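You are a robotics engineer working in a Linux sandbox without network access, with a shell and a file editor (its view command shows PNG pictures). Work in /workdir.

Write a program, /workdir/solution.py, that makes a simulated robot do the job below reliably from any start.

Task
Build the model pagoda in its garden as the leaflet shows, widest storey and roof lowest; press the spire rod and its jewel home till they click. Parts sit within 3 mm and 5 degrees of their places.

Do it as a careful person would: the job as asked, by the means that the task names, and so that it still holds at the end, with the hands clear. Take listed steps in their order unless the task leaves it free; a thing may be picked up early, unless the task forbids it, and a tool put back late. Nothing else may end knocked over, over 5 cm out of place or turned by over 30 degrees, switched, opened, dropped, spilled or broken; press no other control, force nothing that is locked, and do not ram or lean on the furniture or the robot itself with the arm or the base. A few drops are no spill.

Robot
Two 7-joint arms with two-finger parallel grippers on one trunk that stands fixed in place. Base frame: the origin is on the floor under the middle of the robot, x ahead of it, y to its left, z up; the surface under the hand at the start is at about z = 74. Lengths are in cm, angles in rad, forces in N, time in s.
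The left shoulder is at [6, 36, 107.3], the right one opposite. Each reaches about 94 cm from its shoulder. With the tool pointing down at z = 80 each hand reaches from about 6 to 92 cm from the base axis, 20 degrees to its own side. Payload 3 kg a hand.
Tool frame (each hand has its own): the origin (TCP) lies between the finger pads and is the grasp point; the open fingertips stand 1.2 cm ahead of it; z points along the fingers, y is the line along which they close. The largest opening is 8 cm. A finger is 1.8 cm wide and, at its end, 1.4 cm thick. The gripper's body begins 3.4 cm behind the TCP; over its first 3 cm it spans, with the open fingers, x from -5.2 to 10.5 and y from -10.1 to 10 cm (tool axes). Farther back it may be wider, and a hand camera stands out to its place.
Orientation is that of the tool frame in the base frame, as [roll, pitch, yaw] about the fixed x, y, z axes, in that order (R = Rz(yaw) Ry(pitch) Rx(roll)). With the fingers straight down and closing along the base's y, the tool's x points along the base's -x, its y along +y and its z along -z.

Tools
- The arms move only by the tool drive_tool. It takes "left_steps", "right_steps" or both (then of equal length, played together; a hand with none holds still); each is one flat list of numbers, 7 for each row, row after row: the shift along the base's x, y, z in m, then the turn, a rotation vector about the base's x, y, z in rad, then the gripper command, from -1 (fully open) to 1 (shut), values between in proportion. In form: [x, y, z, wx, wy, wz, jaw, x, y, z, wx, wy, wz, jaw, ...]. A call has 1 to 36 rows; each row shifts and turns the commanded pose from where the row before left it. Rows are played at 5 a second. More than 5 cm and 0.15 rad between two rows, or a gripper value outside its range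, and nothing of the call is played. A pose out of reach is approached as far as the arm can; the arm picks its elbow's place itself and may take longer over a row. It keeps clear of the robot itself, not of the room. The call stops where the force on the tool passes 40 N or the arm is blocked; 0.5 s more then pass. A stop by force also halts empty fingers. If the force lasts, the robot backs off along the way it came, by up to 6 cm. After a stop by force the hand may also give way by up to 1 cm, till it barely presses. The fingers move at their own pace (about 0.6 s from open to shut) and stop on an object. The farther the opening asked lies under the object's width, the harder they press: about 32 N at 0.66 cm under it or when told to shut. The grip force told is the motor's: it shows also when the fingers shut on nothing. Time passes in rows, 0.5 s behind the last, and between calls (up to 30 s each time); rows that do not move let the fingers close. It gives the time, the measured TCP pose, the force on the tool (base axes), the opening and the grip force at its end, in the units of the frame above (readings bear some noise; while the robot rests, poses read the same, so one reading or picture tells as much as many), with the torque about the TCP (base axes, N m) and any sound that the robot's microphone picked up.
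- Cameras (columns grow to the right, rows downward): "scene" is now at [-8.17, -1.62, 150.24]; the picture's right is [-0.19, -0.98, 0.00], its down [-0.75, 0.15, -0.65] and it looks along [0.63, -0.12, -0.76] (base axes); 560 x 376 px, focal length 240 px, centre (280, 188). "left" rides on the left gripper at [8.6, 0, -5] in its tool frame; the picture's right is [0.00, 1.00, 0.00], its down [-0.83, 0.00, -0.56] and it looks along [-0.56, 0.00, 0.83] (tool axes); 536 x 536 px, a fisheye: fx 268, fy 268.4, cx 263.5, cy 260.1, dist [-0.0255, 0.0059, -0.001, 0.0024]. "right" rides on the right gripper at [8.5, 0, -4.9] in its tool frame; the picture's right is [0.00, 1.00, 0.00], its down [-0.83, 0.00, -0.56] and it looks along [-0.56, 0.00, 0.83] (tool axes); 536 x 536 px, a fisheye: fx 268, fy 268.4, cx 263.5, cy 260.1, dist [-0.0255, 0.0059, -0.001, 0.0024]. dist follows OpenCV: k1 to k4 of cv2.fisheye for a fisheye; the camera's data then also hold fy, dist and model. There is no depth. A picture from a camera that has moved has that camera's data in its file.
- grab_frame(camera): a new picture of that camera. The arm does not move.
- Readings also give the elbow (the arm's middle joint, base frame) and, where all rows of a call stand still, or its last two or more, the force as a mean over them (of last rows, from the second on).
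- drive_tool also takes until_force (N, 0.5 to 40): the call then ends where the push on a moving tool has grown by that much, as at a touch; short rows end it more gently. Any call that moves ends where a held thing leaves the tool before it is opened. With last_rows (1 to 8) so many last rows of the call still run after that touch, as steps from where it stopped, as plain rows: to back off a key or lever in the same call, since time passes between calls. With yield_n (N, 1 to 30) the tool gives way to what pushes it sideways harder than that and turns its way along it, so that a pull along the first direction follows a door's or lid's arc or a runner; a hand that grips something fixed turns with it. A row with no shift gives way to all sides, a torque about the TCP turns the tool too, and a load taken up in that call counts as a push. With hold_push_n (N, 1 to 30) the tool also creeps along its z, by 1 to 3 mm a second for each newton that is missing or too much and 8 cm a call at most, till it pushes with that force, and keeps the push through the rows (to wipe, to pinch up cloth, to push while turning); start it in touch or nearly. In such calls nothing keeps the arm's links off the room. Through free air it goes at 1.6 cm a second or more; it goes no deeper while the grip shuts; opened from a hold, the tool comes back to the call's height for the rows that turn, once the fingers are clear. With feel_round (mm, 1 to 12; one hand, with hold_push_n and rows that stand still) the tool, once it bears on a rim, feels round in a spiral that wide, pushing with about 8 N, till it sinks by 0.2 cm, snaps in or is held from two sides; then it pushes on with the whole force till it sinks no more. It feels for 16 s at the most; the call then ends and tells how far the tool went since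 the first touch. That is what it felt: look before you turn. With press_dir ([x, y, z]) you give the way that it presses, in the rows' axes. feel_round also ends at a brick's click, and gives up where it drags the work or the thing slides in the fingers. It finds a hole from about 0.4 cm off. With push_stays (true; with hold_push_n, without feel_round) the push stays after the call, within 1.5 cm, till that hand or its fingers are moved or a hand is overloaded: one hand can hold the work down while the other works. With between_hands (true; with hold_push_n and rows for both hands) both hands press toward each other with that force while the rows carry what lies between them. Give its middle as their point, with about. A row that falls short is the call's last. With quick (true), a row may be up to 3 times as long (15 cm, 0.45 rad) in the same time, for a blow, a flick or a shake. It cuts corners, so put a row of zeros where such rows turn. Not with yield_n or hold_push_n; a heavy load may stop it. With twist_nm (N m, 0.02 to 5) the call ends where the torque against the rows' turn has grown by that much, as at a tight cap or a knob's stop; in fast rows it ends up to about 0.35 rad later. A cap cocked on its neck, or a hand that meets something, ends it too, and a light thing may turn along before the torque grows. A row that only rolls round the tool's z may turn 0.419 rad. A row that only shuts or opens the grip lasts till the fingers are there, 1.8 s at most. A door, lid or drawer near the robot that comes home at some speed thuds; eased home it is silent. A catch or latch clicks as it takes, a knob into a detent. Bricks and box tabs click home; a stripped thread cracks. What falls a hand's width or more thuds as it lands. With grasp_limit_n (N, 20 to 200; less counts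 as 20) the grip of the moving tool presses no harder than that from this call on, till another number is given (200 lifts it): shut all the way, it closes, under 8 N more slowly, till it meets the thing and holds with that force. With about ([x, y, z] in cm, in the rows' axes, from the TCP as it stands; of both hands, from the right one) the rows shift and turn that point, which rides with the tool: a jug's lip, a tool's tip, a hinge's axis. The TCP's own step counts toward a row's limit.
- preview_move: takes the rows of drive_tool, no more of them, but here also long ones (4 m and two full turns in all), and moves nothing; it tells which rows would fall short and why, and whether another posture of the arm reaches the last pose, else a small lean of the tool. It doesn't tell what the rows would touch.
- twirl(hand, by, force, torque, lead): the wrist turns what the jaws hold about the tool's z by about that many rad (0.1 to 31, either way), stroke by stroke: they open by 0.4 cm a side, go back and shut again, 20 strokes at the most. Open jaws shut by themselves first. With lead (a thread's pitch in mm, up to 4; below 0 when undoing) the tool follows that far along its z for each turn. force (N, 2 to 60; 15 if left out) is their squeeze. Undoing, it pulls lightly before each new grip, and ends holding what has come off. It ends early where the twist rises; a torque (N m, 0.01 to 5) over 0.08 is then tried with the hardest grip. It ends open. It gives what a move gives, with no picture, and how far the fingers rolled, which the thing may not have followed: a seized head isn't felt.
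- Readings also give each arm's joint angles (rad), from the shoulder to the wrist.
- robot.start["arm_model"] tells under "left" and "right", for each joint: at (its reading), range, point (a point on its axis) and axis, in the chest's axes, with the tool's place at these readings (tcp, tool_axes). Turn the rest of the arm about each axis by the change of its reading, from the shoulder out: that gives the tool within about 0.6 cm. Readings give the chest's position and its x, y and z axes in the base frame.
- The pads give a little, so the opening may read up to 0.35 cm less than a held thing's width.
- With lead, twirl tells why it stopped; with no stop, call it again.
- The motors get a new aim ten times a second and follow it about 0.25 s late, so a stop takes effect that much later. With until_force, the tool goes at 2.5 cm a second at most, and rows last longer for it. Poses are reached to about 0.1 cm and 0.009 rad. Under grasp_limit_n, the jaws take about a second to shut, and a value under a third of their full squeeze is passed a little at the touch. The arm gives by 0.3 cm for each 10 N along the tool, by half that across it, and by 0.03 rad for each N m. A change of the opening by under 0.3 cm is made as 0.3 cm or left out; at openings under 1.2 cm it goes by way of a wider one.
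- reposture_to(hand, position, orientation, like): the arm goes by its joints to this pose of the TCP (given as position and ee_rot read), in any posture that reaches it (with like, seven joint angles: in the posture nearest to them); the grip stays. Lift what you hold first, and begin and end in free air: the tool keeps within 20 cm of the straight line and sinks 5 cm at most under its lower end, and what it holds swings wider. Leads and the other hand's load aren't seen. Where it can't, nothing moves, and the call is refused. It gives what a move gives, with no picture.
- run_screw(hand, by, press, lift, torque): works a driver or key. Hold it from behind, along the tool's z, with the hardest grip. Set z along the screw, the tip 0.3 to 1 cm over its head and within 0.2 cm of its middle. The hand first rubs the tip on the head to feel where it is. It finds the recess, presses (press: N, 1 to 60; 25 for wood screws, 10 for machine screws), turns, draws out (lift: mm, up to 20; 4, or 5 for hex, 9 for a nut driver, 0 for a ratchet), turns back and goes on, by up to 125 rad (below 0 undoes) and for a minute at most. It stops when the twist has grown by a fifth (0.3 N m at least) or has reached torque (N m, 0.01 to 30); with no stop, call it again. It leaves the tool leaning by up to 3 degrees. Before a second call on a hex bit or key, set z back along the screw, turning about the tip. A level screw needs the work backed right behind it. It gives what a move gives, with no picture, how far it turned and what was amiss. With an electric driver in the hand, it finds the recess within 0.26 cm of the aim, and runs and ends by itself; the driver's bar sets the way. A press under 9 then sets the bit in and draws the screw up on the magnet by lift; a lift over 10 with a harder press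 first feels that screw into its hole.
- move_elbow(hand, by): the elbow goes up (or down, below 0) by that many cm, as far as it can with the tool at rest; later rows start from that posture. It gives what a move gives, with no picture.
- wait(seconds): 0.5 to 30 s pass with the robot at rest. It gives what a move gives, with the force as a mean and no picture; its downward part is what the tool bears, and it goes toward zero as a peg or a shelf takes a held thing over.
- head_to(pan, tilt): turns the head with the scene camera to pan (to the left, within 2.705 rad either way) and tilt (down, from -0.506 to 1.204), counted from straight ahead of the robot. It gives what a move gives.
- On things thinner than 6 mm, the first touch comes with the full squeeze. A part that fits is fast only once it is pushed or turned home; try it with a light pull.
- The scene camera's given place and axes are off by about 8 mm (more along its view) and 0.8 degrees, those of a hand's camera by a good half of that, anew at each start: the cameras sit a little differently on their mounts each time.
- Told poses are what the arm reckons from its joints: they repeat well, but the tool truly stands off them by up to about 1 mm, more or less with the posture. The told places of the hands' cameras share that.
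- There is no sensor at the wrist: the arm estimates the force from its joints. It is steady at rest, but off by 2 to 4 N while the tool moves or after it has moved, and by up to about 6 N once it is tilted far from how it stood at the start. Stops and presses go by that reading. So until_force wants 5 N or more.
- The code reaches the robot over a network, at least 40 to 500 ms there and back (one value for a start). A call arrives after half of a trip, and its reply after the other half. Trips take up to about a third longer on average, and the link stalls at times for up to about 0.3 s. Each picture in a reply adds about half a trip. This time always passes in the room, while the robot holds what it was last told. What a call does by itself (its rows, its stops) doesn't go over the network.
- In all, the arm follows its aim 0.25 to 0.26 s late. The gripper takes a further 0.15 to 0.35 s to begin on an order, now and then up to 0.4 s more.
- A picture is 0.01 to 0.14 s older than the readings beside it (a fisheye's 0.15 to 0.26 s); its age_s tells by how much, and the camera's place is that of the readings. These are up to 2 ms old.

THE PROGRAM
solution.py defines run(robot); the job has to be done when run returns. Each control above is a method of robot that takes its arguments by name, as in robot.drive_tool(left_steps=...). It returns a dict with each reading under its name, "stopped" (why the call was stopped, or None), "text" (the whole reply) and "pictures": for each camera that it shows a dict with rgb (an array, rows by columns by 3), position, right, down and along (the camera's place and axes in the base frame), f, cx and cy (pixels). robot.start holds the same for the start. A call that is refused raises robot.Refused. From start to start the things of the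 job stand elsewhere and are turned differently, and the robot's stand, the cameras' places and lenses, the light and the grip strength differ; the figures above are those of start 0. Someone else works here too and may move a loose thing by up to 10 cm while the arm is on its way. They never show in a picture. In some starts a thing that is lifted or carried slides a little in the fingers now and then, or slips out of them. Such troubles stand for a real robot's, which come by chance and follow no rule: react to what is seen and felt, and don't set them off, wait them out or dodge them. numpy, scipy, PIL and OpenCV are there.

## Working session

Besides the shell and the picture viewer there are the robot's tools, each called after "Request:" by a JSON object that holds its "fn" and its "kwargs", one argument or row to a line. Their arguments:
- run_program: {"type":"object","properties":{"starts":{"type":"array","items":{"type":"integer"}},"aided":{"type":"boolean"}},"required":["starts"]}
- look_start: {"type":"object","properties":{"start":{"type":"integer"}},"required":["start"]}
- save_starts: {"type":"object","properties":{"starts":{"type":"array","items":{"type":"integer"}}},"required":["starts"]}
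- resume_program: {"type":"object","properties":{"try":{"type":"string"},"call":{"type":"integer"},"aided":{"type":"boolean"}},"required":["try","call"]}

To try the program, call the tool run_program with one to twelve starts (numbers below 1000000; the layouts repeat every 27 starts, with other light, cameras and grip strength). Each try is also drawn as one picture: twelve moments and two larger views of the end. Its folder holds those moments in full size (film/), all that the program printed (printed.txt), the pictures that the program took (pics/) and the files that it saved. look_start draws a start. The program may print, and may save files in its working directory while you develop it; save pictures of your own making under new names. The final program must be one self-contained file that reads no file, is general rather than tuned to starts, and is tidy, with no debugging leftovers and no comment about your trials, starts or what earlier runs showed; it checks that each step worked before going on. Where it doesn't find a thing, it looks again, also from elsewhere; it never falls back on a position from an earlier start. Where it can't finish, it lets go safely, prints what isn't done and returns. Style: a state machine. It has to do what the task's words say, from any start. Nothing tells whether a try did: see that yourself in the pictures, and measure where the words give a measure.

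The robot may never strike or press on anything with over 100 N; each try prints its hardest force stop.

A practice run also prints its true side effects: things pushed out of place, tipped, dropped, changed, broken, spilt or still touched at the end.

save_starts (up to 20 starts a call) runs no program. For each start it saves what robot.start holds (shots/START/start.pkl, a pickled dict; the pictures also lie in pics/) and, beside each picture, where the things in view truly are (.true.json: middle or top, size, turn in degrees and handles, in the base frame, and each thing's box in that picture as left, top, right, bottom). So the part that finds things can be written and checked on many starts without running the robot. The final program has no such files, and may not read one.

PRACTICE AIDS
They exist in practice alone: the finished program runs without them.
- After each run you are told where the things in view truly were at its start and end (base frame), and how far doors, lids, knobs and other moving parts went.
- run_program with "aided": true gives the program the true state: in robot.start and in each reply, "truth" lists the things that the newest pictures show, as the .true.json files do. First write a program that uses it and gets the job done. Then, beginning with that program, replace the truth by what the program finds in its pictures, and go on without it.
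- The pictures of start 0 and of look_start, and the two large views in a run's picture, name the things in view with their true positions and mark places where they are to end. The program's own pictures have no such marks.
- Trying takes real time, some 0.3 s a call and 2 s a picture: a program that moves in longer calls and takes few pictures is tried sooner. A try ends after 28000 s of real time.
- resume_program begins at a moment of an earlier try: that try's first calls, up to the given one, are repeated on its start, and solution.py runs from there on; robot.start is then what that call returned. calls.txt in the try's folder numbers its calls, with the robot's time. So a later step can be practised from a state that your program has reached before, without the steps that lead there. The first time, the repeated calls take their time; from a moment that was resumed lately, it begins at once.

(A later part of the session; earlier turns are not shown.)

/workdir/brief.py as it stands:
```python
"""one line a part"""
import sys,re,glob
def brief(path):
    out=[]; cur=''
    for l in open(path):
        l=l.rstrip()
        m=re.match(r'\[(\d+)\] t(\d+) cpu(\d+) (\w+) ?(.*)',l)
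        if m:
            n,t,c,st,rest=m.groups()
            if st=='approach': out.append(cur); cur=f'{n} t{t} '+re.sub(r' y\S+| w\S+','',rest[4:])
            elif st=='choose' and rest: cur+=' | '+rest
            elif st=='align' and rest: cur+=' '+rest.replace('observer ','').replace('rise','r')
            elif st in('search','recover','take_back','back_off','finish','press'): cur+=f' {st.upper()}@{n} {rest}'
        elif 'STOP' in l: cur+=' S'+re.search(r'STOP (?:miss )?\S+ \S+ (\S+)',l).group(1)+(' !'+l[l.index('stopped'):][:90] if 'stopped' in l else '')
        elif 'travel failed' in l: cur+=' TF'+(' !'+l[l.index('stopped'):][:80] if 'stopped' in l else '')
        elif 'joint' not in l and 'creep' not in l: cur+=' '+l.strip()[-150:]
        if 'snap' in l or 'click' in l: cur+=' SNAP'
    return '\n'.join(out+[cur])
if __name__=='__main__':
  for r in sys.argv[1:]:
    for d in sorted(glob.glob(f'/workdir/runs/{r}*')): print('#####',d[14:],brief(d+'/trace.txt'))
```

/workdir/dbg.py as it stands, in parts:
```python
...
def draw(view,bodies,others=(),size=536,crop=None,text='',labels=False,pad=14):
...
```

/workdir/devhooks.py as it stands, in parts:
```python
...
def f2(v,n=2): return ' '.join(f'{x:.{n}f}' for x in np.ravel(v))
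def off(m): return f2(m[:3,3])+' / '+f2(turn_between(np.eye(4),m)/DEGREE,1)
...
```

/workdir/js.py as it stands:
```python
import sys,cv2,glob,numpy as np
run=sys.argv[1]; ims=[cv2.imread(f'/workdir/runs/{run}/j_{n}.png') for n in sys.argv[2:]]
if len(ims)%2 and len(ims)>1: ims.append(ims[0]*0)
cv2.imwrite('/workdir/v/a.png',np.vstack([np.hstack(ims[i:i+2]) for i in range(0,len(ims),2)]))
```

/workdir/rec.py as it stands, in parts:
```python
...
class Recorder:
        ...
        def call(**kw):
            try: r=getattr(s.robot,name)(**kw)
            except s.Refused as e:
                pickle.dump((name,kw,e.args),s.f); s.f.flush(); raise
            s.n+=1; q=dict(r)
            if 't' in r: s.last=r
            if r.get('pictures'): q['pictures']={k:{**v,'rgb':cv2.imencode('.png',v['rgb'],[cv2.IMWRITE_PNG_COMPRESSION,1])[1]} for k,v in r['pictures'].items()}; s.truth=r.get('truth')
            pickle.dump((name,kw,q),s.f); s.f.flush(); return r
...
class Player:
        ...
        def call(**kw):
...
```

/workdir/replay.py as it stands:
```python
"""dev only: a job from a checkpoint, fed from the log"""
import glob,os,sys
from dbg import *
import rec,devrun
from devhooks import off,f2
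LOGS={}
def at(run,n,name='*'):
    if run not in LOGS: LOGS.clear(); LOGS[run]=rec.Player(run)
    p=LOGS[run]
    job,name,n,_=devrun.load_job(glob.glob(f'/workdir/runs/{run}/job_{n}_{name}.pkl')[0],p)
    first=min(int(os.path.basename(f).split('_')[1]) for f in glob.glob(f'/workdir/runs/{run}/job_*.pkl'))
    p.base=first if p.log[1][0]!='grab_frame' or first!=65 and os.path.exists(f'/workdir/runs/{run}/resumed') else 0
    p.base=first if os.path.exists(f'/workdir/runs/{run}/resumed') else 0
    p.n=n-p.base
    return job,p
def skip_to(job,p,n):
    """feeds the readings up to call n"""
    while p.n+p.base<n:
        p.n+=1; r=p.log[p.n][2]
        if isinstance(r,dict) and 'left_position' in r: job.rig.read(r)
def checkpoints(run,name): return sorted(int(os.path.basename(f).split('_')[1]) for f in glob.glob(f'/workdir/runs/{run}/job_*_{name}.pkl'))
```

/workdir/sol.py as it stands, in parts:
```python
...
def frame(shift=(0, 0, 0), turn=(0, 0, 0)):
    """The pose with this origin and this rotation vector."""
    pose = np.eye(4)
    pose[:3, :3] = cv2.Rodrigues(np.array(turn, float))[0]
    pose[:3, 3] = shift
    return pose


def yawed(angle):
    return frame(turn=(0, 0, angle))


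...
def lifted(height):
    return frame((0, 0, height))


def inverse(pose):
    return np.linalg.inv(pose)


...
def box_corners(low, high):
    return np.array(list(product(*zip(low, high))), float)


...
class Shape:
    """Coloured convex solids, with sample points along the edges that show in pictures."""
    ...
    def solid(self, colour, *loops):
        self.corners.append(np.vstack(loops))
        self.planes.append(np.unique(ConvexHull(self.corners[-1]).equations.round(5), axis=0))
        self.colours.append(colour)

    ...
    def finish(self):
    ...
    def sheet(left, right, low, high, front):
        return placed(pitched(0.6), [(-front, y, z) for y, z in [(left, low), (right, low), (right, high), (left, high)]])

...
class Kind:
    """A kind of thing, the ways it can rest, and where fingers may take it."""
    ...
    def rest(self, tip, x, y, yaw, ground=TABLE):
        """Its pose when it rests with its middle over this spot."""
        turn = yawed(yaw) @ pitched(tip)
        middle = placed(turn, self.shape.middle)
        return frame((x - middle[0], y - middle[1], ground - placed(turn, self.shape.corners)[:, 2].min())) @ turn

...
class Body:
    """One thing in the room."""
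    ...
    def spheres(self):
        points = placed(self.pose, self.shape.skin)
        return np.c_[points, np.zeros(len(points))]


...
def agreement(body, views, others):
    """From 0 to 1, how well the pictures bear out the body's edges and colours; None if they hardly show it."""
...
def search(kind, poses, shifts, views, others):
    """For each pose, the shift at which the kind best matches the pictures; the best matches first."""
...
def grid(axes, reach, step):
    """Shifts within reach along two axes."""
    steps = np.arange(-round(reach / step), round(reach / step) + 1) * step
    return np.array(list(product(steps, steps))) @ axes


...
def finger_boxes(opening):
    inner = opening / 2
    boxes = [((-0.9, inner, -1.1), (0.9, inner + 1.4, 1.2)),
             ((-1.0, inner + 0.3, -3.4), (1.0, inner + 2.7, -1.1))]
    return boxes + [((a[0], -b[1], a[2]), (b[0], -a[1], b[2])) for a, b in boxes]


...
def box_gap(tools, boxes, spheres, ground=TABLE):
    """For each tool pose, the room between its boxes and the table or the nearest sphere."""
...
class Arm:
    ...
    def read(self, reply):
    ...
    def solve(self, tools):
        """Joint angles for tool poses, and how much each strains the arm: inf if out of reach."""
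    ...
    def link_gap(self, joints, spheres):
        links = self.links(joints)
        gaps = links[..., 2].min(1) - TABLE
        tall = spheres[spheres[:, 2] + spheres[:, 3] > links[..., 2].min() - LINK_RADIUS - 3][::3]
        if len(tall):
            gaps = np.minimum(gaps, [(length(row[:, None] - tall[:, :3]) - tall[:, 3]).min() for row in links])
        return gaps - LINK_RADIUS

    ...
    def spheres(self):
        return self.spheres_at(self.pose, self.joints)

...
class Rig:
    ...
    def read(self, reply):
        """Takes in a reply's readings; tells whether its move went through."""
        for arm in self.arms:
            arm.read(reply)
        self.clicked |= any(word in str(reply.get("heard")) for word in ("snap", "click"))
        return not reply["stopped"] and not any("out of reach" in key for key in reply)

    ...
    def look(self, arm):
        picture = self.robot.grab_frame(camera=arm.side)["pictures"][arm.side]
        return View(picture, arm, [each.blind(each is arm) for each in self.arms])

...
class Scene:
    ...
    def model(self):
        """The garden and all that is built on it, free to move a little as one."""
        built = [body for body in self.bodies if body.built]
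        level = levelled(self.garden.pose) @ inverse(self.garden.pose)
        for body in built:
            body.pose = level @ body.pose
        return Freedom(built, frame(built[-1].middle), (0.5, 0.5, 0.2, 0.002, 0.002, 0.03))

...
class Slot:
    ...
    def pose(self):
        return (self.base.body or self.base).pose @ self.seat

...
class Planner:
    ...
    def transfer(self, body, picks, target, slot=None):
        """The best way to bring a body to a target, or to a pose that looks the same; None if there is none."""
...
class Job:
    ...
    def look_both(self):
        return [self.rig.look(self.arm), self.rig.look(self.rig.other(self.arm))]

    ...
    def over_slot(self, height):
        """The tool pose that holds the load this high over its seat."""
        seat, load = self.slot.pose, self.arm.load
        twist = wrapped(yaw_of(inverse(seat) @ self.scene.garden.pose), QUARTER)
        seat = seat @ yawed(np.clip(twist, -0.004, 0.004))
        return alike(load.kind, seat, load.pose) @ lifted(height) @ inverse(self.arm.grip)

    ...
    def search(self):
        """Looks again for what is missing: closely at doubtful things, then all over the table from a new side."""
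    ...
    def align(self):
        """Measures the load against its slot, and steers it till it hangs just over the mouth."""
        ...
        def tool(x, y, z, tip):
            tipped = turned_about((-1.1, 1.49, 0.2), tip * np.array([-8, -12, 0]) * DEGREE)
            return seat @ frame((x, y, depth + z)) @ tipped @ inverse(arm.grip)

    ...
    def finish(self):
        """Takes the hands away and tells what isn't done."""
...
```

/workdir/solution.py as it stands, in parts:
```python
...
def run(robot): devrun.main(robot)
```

```bash
cd /workdir; python3 - <<'E'
s=open('brief.py').read()
s=s.replace("    return '\\n'.join(out+[cur])","""    out=out+[cur]
    if '-a' not in sys.argv: out=[o for o in out if re.search(r'VIA|@\\d+ (?!$)|RECOVER|TAKE|BACK|TOP|TF|!|Error',re.sub(r'(PRESS|FINISH)@\\d+','',o)) or '|' not in o or odd(o)]
    return '\\n'.join(out)
def odd(o):
    m=re.search(r'miss (\\S+) (\\S+) (\\S+) (\\d+)d ax (\\S+) (\\S+) q(\\S+)',o); v=list(map(float,m.groups()))
    return max(map(abs,v[:3]+v[4:6]))>0.17 or v[3]>2 or v[6]<0.45 or 'd68' in o""").replace("'finish','press')","'finish','press','press_top')").replace("  for r in sys.argv[1:]:","  for r in [a for a in sys.argv[1:] if a!='-a']:")
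open('brief.py','w').write(s)
E
python3 brief.py 022
```

```text
##### 022_start27  SEARCH@65 missing ['widest storey'] TF
72 t136 VIA jewel r c1.7 t0/0 at 74.8 -23.1 74.8 TF !stopped in row 21 (right hand): the held thing left the tool; the commanded pose RECOVER@85 
187 t379 lantern r c0.0 t0/0 at 38.1 14.2 76.4 az75 r22 d24 t34 S0.73 S0.72 BACK_OFF@215  | miss -0.00 -0.04 -0.00 1d ax -0.00 -0.04 q0.70
398 t731 middling roof l c0.0 t0/0 at 39.5 -27.3 75.4 TF !stopped in row 13 (left hand): the held thing left the tool; the commanded pose  RECOVER@411 
478 t873 narrow roof r c0.0 t0/0 at 73.5 -50.5 75.4 TF !stopped in row 7 (right hand): the held thing left the tool; the commanded pose  RECOVER@488 
632 t1134 dome l c2.2 t0/0 at 79.5 19.3 74.6 S1.41 RECOVER@640 
643 t1160 dome l c2.9 t0/0 at 79.3 19.4 74.6 az-75 r0 d26 t56 S5.86 BACK_OFF@667  | miss -0.03 -0.01 0.05 1d ax 0.07 0.01 q0.64
714 t1297 jewel r c5.6 t30/60 at 30.2 -42.5 74.8 az90 r22 d26 t34 S0.31 SNAP PRESS@738  | miss -0.03 0.01 0.20 1d ax 0.00 -0.03 q0.68 FINISH@748 
##### 022_start30  TF TF
59 t98 VIA jewel r c1.6 t0/0 at 73.3 -18.5 74.8
393 t761 narrow storey l c2.2 t30/30 at 86.4 4.6 75.1 az-60 r0 d24 t56 TAKE_BACK@409 
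417 t824 narrow storey l c2.3 t30/30 at 86.3 4.2 75.0 az-60 r0 d24 t56 TAKE_BACK@430 
682 t1343 jewel r c3.4 t0/90 at 52.9 -47.1 74.8 az90 r22 d20 t34 S0.21 SNAP PRESS@707  | miss -0.23 -0.04 -0.15 1d ax 0.10 -0.03 q0.45 FINISH@717 
##### 022_start31 
571 t1056 dome l c3.3 t23/22 at 83.6 -0.1 74.6
##### 022_start32 
65 t112 VIA jewel r c3.2 t23/23 at 84.3 -18.6 74.8
115 t272 stair l c1.0 t0/0 at 55.7 14.7 75.0 RECOVER@123  SEARCH@126 missing ['stair'] TF TF TF TF TF TF TF SEARCH@176 missing ['stair'] TF TF TF TF TF TF TF TF TF TF TF TF TF SEARCH@229 missing ['lantern', 'stair'] TF TF TF TF TF TF TF TF TF TF TF SEARCH@285 missing ['stair'] TF TF TF TF TF TF TF TF TF FINISH@337 
##### 022_start33  TF TF TF SEARCH@56 missing ['middling storey'] TF
63 t137 VIA jewel r c1.8 t0/0 at 83.9 -22.5 74.8 S0.19
79 t196 tree l c1.2 t22/22 at 86.6 7.3 78.1 SEARCH@85 missing ['tree'] TF TF TF TF TF TF TF TF TF TF
89 t233 tree l c1.2 t23/22 at 86.5 7.3 78.1 SEARCH@92 missing ['tree'] TF TF TF TF TF TF TF TF TF
95 t243 tree l c1.2 t23/22 at 86.5 7.4 78.1 SEARCH@98 missing ['tree'] TF TF TF TF TF TF
102 t263 tree l c1.2 t23/22 at 86.5 7.4 78.1 SEARCH@105 missing ['tree'] TF TF TF TF TF TF TF TF TF TF
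108 t282 tree l c1.2 t23/22 at 86.5 7.3 78.1 SEARCH@111 missing ['tree'] TF TF TF TF TF TF TF TF TF
114 t300 tree l c1.2 t23/22 at 86.6 7.5 78.1 SEARCH@117 missing ['tree'] TF TF TF TF TF TF
120 t310 tree l c1.2 t23/22 at 86.5 7.5 78.2 SEARCH@123 missing ['tree'] TF TF TF TF TF TF TF TF TF TF
126 t328 tree l c1.2 t23/22 at 86.5 7.5 78.1 FINISH@129 
##### 022_start35  SEARCH@65 missing ['widest storey'] TF TF TF TF TF TF TF TF TF TF TF TF TF TF
71 t140 VIA jewel r c6.6 t38/38 at 65.9 10.2 74.8
616 t1242 ring stack l c0.5 t0/1 at 72.8 29.8 77.2 TF !stopped in row 26 (left hand): the held thing left the tool; the commanded pose  RECOVER@626  SEARCH@629 missing ['ring stack'] TF TF
635 t1281 VIA ring stack l c2.7 t15/15 at 68.1 9.1 74.8 RECOVER@643 
646 t1316 VIA ring stack l c2.5 t7/7 at 69.4 9.5 74.8
695 t1442 jewel r c3.3 t0/90 at 45.4 17.1 74.8 az90 r22 d20 t34 S0.41 SNAP PRESS@731  | miss -0.01 -0.05 0.19 1d ax 0.09 -0.09 q0.74 FINISH@741 
##### 022_start36  TF TF TF
56 t91 VIA stair l c1.1 t22/22 at 86.8 12.7 75.0 S0.23
70 t156 VIA dome r c2.2 t7/8 at 83.3 -14.0 74.6
85 t202 VIA jewel r c3.8 t15/15 at 85.7 -7.4 74.8
146 t336 stair r c1.0 t0/0 at 50.7 9.9 75.1
##### 022_start37 
65 t92 VIA ring stack r c0.0 t0/0 at 79.2 -10.8 75.7
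80 t150 tree l c0.0 t0/0 at 49.0 14.7 78.2 az-60 r22 d29 t34 S0.93 S0.92 BACK_OFF@108  S0.93 S0.93 BACK_OFF@117  S0.95 S0.95 BACK_OFF@126  S0.93 S0.93 BACK_OFF@135  S0.92 S0.92 BACK_OFF@144  S0.95 S0.94 BACK_OFF@153  S0.93 S0.91 BACK_OFF@162  S0.94 S0.93 BACK_OFF@171  S0.90 S0.90 BACK_OFF@186  S0.94 S0.93 BACK_OFF@201  TAKE_BACK@202  SEARCH@210 missing ['tree'] TF TF TF TF TF TF TF SEARCH@264 missing ['tree'] TF TF TF TF TF TF TF TF TF SEARCH@317 missing ['tree'] TF TF TF TF TF TF TF TF SEARCH@373 missing ['tree'] TF TF TF TF TF TF TF TF FINISH@425 
```

```bash
cd /workdir; export PYTHONPATH=$PYTHONPATH:.; sed -n '/^\[115\]/,/^\[126\]/p' runs/022_start32/trace.txt | cut -c1-170; sed -n '/^\[80\]/,/^\[126\]/p' runs/022_start37/trace.txt | cut -c1-130; sed -n '/^\[393\]/,/^\[409\]/p' runs/022_start30/trace.txt | cut -c1-150; sed -n '/^\[632\]/,/^\[640\]/p' runs/022_start27/trace.txt | cut -c1-150; sed -n '/^\[635\]/,/^\[643\]/p' runs/022_start35/trace.txt | cut -c1-150
cat > v/show.py <<'E'
"""run:call[:x,y,z,half] ... crops of raw views with the known bodies"""
from replay import *
def view_at(run,n):
    cps=[c for c in checkpoints(run,'*') if c<n]
    job,p=at(run,cps[-1]); skip_to(job,p,n-1); name,kw,r=p.log[n-p.base]; assert name=='grab_frame',(n,name)
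    return job,job.rig.look(job.rig.arms[kw['camera']=='left'])
if __name__=='__main__':
  ims=[]
  for a in sys.argv[1:]:
    run,n,*rest=a.split(':'); n=int(n)
    if not run[0].isdigit() or '_' not in run: run=sorted(glob.glob(f'runs/*_start{run}'))[-1][5:]
    while at(run,checkpoints(run,'*')[0])[1].log[n][0]!='grab_frame': n+=1
    job,v=view_at(run,n); crop=None
    if rest and rest[0]!='n':
        *c,h=map(float,rest[0].split(',')); sh=Shape(); sh.solid(0,box_corners([-h]*3,[h]*3)); crop=[Body(Kind('',sh.finish(),0,1),frame(c))]
    ims.append(draw(v,[] if rest and rest[-1]=='n' else job.scene.bodies,(),380,crop,a+f' {n}',pad=0))
  sheet(ims,'v/a.png',min(4,len(ims)))
E
python3 v/show.py 32:116:55,14,75,3 32:124:53,11,75,3 33:80:86.6,7.3,78,5 33:86:86.6,7.3,78,5 37:81:49,14.7,76,3 37:203:51,17,76,6 27:633:79.3,19.4,75,4 27:641:79.3,19.4,75,4
```

```text
[115] t272 cpu89 choose miss -0.03 -0.01 0.02 0d ax -0.03 -0.01 q0.70
[115] t272 cpu90 approach === stair l c1.0 w3.0 t0/0 y-51/-0 at 55.7 14.7 75.0
[118] t278 cpu90 grasp q0.81 at 55.70 14.64 74.97
[122] t287 cpu90 carry open 0.0
[123] t288 cpu90 recover 
[126] t293 cpu91 choose 
[80] t150 cpu68 choose 
[80] t150 cpu77 approach === tree l c0.0 w2.7 t0/0 y54/-0 at 49.0 14.7 78.2
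[86] t172 cpu78 grasp q0.68 at 49.19 14.93 78.16
[90] t180 cpu78 carry open 2.53
[92] t184 cpu78 watch 
[94] t192 cpu79 align observer az-60 rise22 d29 t34
   [96] joint -0.12 0.11 2.17 / 0.0 0.7 -2.9 grip -0.08 0.10 0.06 / 0.3 0.8 -3.3 q0.48 base q0.55 drift 0.05 -0.02 -0.02 garden 59
[100] t198 cpu80 align 
   [102] joint 0.01 0.04 1.26 / -0.1 0.3 -0.6 grip -0.08 0.14 0.06 / 0.3 0.9 -3.6 q0.47 base q0.59 drift 0.03 -0.02 -0.03 garden 5
[102] t198 cpu81 insert 
   [107] creep STOP -0.04 -0.01 0.93 / 0.0 -0.1 0.2 F -0.7 0.6 1.1 T -0.07 -0.20 0.01  
   [108] creep STOP 0.06 -0.03 0.92 / 0.0 -0.0 0.2 F -1.1 1.6 1.0 T -0.15 -0.21 0.00  
[108] t207 cpu81 back_off 
[109] t208 cpu81 align 
   [111] joint -0.08 0.01 1.28 / -0.1 0.8 -0.3 grip -0.19 0.14 0.08 / 0.3 1.9 -4.0 q0.46 base q0.57 drift 0.03 -0.04 -0.06 garden 
[111] t208 cpu82 insert 
   [116] creep STOP -0.01 -0.00 0.93 / -0.2 0.0 -0.3 F -1.7 -0.1 -1.0 T 0.02 -0.28 -0.09  
   [117] creep STOP 0.06 0.02 0.93 / -0.2 0.0 -0.3 F -2.2 0.1 0.1 T 0.04 -0.29 -0.11  
[117] t217 cpu82 back_off 
[118] t218 cpu82 align 
   [120] joint -0.08 0.03 1.27 / -0.2 0.9 -0.3 grip -0.28 0.12 0.09 / 0.3 2.8 -4.1 q0.46 base q0.58 drift 0.05 -0.05 -0.06 garden 
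[120] t218 cpu83 insert 
   [125] creep STOP 0.15 0.01 0.95 / 0.1 -0.1 -0.3 F -2.0 1.3 -0.6 T -0.08 -0.25 -0.04  
   [126] creep STOP 0.20 -0.02 0.95 / 0.1 -0.1 -0.3 F -1.3 0.5 -0.7 T 0.03 -0.20 -0.04  
[126] t227 cpu83 back_off 
[393] t761 cpu117 choose miss -0.04 0.04 0.01 0d ax 0.04 0.03 q0.77
[393] t761 cpu117 approach === narrow storey l c2.2 w4.3 t30/30 y160/180 at 86.4 4.6 75.1
[399] t777 cpu117 grasp q0.78 at 86.28 4.47 75.07
[403] t786 cpu117 carry open 4.28
[405] t792 cpu118 watch 
[407] t801 cpu120 align observer az-60 rise0 d24 t56
   [409] joint -0.03 -0.13 2.32 / 0.8 -0.2 -0.4 grip -0.05 -0.02 -0.01 / 0.7 -0.1 0.1 q0.76 base q0.34 drift 0.10 -0.03 -0.06 garden 59.82 -24.98 73.9
[409] t801 cpu121 take_back 
[632] t1134 cpu149 choose miss -0.00 0.02 0.10 0d ax -0.00 -0.01 q0.76
[632] t1134 cpu151 approach === dome l c2.2 w2.1 t0/0 y-135/0 at 79.5 19.3 74.6
[638] t1153 cpu152 grasp q0.88 at 79.30 19.36 74.60
   [640] creep STOP miss -0.00 0.01 1.41 F -1.6 -0.1 0.8 T -0.02 -0.10 0.05  
[640] t1157 cpu152 recover 
[635] t1281 cpu156 choose 
[635] t1281 cpu169 approach === VIA ring stack l c2.7 w1.9 t15/15 y-75/180 at 68.1 9.1 74.8
[638] t1302 cpu169 grasp q0.73 at 68.06 9.06 74.83
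[642] t1310 cpu169 carry open 0.0
[643] t1312 cpu169 recover 
```

View /workdir/v/a.png

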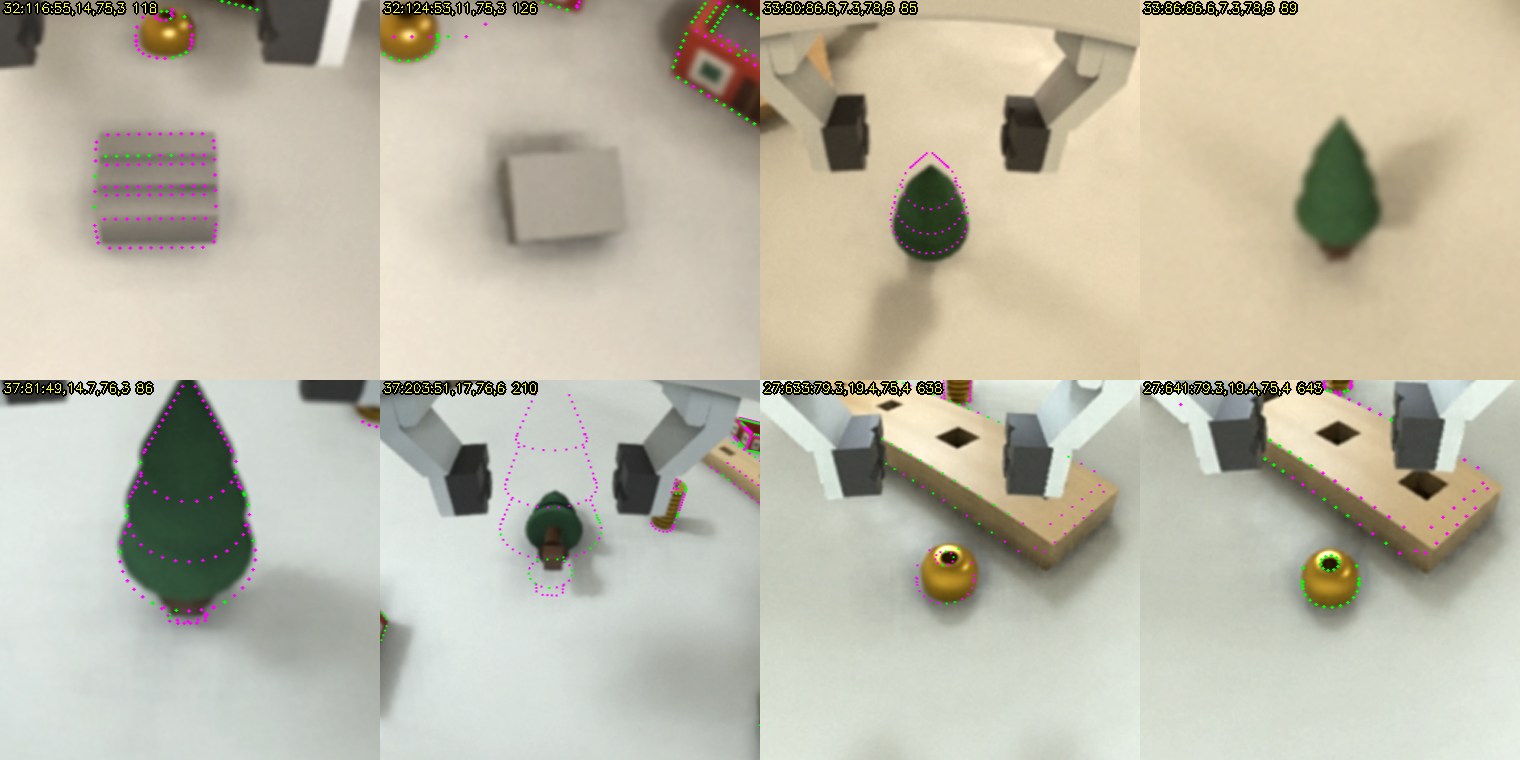

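```bash
cd /workdir; export PYTHONPATH=$PYTHONPATH:.; python3 js.py 022_start37 102 111 120 138; sed -n '/^\[127\]/,/^\[202\]/p' runs/022_start37/trace.txt | grep -v "^\[" | cut -c1-100; python3 - <<'E'
from replay import *
job,p=at('022_start30',407,'align')
try: job.align()
except BaseException as e: print(e)
arm=job.arm; tool=job.over_slot(0); j,s=arm.solve(tool[None]); sp=job.scene.spheres([job.transfer.body]); w=job.transfer.width
way = np.array([lifted(height) @ tool for height in (0, 1.5, 4)])
print(s,j,box_gap(way, finger_boxes(w) + finger_boxes(w + SPARE_OPENING), sp),box_gap(way, PALM_BOXES + CAMERA_BOXES, sp),arm.link_gap(j,sp), arm.joints, arm.limits)
E
```

```text
   [129] joint 0.09 0.03 1.27 / 0.4 0.8 2.0 grip -0.29 0.12 0.09 / 0.6 3.6 -1.9 q0.46 base q0.57 dri
   [134] creep STOP -0.12 -0.08 0.93 / -0.2 0.1 0.1 F -0.1 0.3 0.4 T 0.16 -0.07 0.07  
   [135] creep STOP -0.10 -0.10 0.93 / -0.1 0.2 0.1 F 1.0 -1.6 0.1 T 0.28 0.01 0.09  
   [138] joint -0.23 -0.01 1.26 / -0.2 0.9 -0.5 grip -0.38 0.10 0.09 / 0.5 4.5 -2.6 q0.47 base q0.56
   [143] creep STOP 0.07 0.09 0.92 / 0.0 0.1 0.3 F 0.4 -0.8 0.2 T 0.24 -0.01 0.09  
   [144] creep STOP 0.08 0.10 0.92 / 0.0 0.1 0.3 F -1.1 0.0 0.9 T 0.24 -0.13 0.05  
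   [147] joint 0.02 0.10 1.27 / 0.1 0.1 -0.2 grip -0.40 0.12 0.10 / 0.6 4.5 -3.1 q0.44 base q0.56 dr
   [152] creep STOP -0.00 -0.11 0.95 / 0.1 0.1 -0.2 F 0.7 -0.3 -0.3 T 0.08 0.05 0.03  
   [153] creep STOP 0.01 -0.11 0.94 / 0.1 0.1 -0.2 F 0.0 1.0 1.8 T 0.02 0.03 0.04  
   [156] joint -0.02 -0.14 1.28 / 0.0 0.8 0.3 grip -0.43 0.14 0.10 / 0.5 5.2 -2.6 q0.46 base q0.58 d
   [161] creep STOP 0.11 0.12 0.93 / -0.2 0.0 -0.3 F -0.2 0.1 -0.4 T -0.01 -0.04 -0.02  
   [162] creep STOP 0.17 0.11 0.91 / -0.2 0.0 -0.3 F 0.2 0.1 -1.3 T -0.03 -0.04 0.00  
   [165] joint 0.01 0.14 1.29 / -0.2 0.7 -1.9 grip -0.50 0.12 0.11 / 0.5 5.9 -4.3 q0.47 base q0.54 d
   [170] creep STOP -0.11 -0.18 0.94 / 0.2 0.2 0.0 F 1.4 -0.1 -0.5 T 0.02 0.05 -0.08  
   [171] creep STOP -0.11 -0.19 0.93 / 0.2 0.3 0.0 F 0.2 0.3 -0.8 T -0.01 -0.07 -0.10  
   [174] joint -0.13 -0.26 1.25 / 0.2 0.9 0.1 grip -0.55 0.11 0.10 / 0.4 6.5 -4.0 q0.47 base q0.56 d
   [180] joint -0.04 0.09 1.21 / -0.1 -0.1 -1.2 grip -0.54 0.12 0.14 / 0.3 6.4 -5.6 q0.46 base q0.54
   [185] creep STOP 0.14 -0.12 0.90 / -0.1 -0.0 0.3 F -0.5 -2.3 0.7 T 0.24 -0.17 -0.01  
   [186] creep STOP 0.16 -0.12 0.90 / -0.1 -0.0 0.3 F 0.1 -2.4 0.5 T 0.27 -0.09 -0.01  
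   [189] joint 0.07 -0.19 1.24 / -0.1 0.5 3.0 grip -0.59 0.11 0.09 / 0.5 6.9 -2.7 q0.48 base q0.56 d
   [195] joint 0.02 0.13 1.32 / -0.2 -0.4 -1.3 grip -0.55 0.12 0.11 / 0.4 6.6 -3.9 q0.45 base q0.54 
   [200] creep STOP -0.15 0.11 0.94 / 0.2 -0.1 -0.0 F 1.6 -1.8 1.8 T 0.21 0.18 -0.06  
   [201] creep STOP -0.10 0.10 0.93 / 0.2 -0.1 -0.0 F 0.9 -1.7 0.7 T 0.21 0.07 -0.06  
[inf] [[-1.6  -1.67  1.55  1.06  1.4   1.07 -2.59]] [0.37 1.08 3.5 ] [15.66 17.16 19.66] [20.92] [ 0.41  1.2   0.93  1.04 -1.44  1.14 -1.74] [[-2.86 -1.73 -2.86  0.1  -2.86 -0.58 -3.65]
 [ 2.86  1.73  2.86  3.04  2.86  3.12  2.08]]
```

View /workdir/v/a.png

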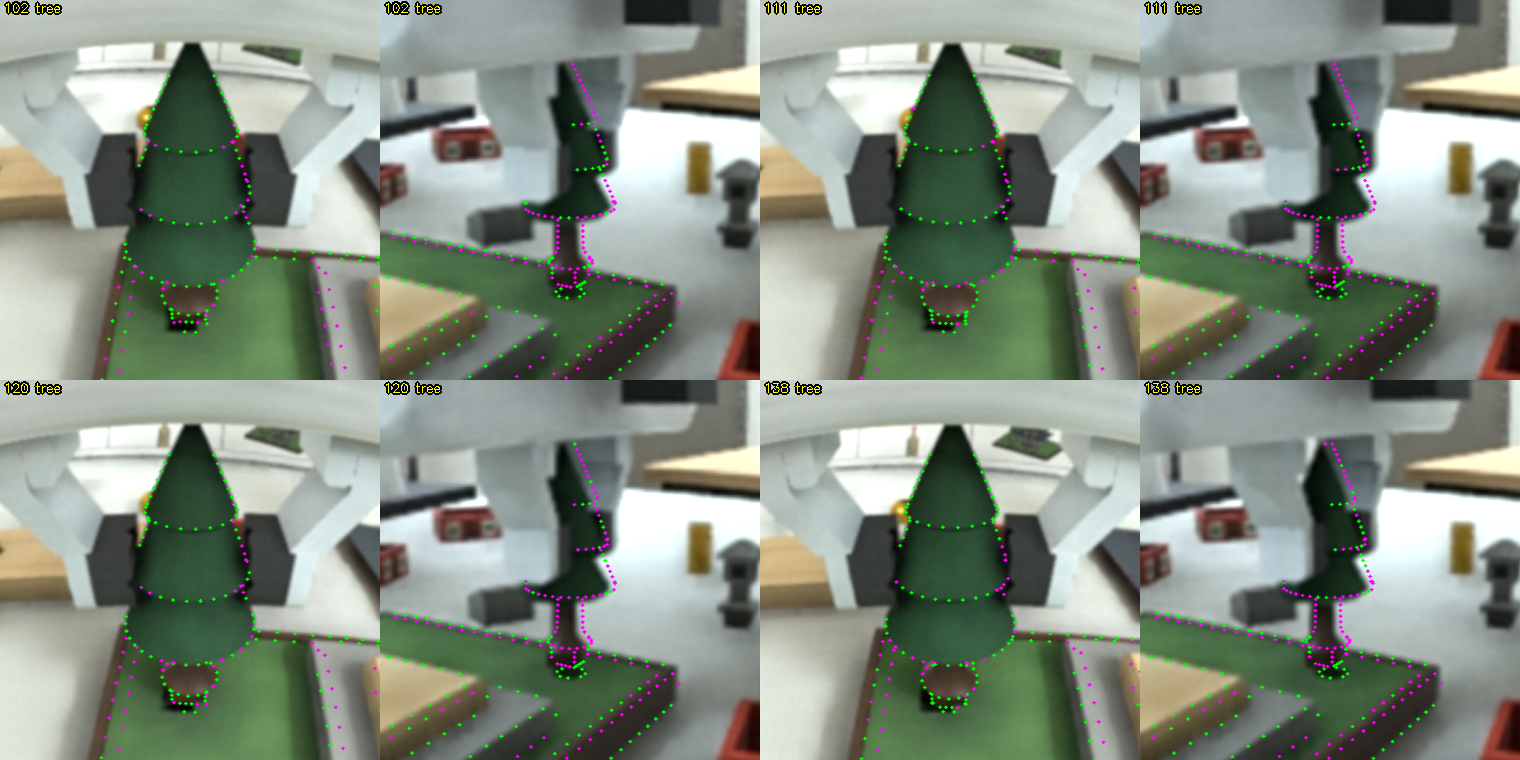

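```bash
cd /workdir; export PYTHONPATH=$PYTHONPATH:.; cat > v/e4.py <<'E'
from replay import *
job,p=at('022_start37',94,'align'); sc=job.scene; arm=job.arm; G=sc.garden
print('garden',off(G.pose),[off(a.mount) for a in job.rig.arms])
views=job.look_both(); g0=G.pose.copy(); ims=[draw(v,[G],sc.bodies,500) for v in views]
for d in [(0,0),(0,.3),(0,-.3),(.3,0),(-.3,0)]:
    G.pose=frame((*d,0))@g0; fit([sc.model()],views,sc.bodies,(5,4,3,2)); print(d,off(G.pose),[round(agreement(G,[v],sc.bodies),2) for v in views],f2((inverse(views[1].told@views[1].arm.mount)@views[1].pose)[:3,3]))
for v in views:
    G.pose=g0
    m=search(GARDEN,[g0@yawed(a*DEGREE) for a in(-1,0,1)],grid(LEVEL,0.8,0.08),[v],[b for b in sc.bodies if b is not G])[0]; G.pose=m.pose; print('single',off(G.pose),end=' -> ')
    fit([sc.model()],[v],sc.bodies,(4,3,2,2)); print(off(G.pose),agreement(G,[v],sc.bodies))
sheet(ims,'v/a.png',2)
E
python3 v/e4.py
```

```text
garden 59.83 -15.13 74.00 / -0.0 -0.1 -0.0 ['-0.44 0.12 0.54 / -0.7 -0.2 0.3', '0.16 0.80 0.08 / -0.8 -0.7 0.7']
(0, 0) 59.85 -15.20 74.00 / -0.1 -0.1 -0.3 [np.float64(0.46), np.float64(0.63)] 0.06 -0.03 -0.03
(0, 0.3) 59.84 -14.88 74.00 / 0.0 -0.0 -0.4 [np.float64(0.82), np.float64(0.45)] 0.08 -0.05 -0.10
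(0, -0.3) 59.84 -15.33 74.01 / 0.1 -0.0 -0.5 [np.float64(0.53), np.float64(0.47)] 0.01 0.02 0.10
(0.3, 0) 60.17 -15.15 73.82 / -0.2 0.2 0.1 [np.float64(0.26), np.float64(0.53)] -0.01 -0.12 0.04
(-0.3, 0) 59.62 -15.23 74.15 / 0.1 0.0 0.1 [np.float64(0.28), np.float64(0.64)] 0.18 0.11 -0.02
single 59.83 -14.89 74.00 / -0.0 -0.1 -1.0 -> 59.84 -14.88 74.01 / 0.1 -0.0 -0.4 0.8237706918083894
single 59.19 -14.97 74.00 / -0.0 -0.1 -0.0 -> 59.34 -15.13 73.99 / -0.1 -0.0 0.1 0.45105970148322383
```

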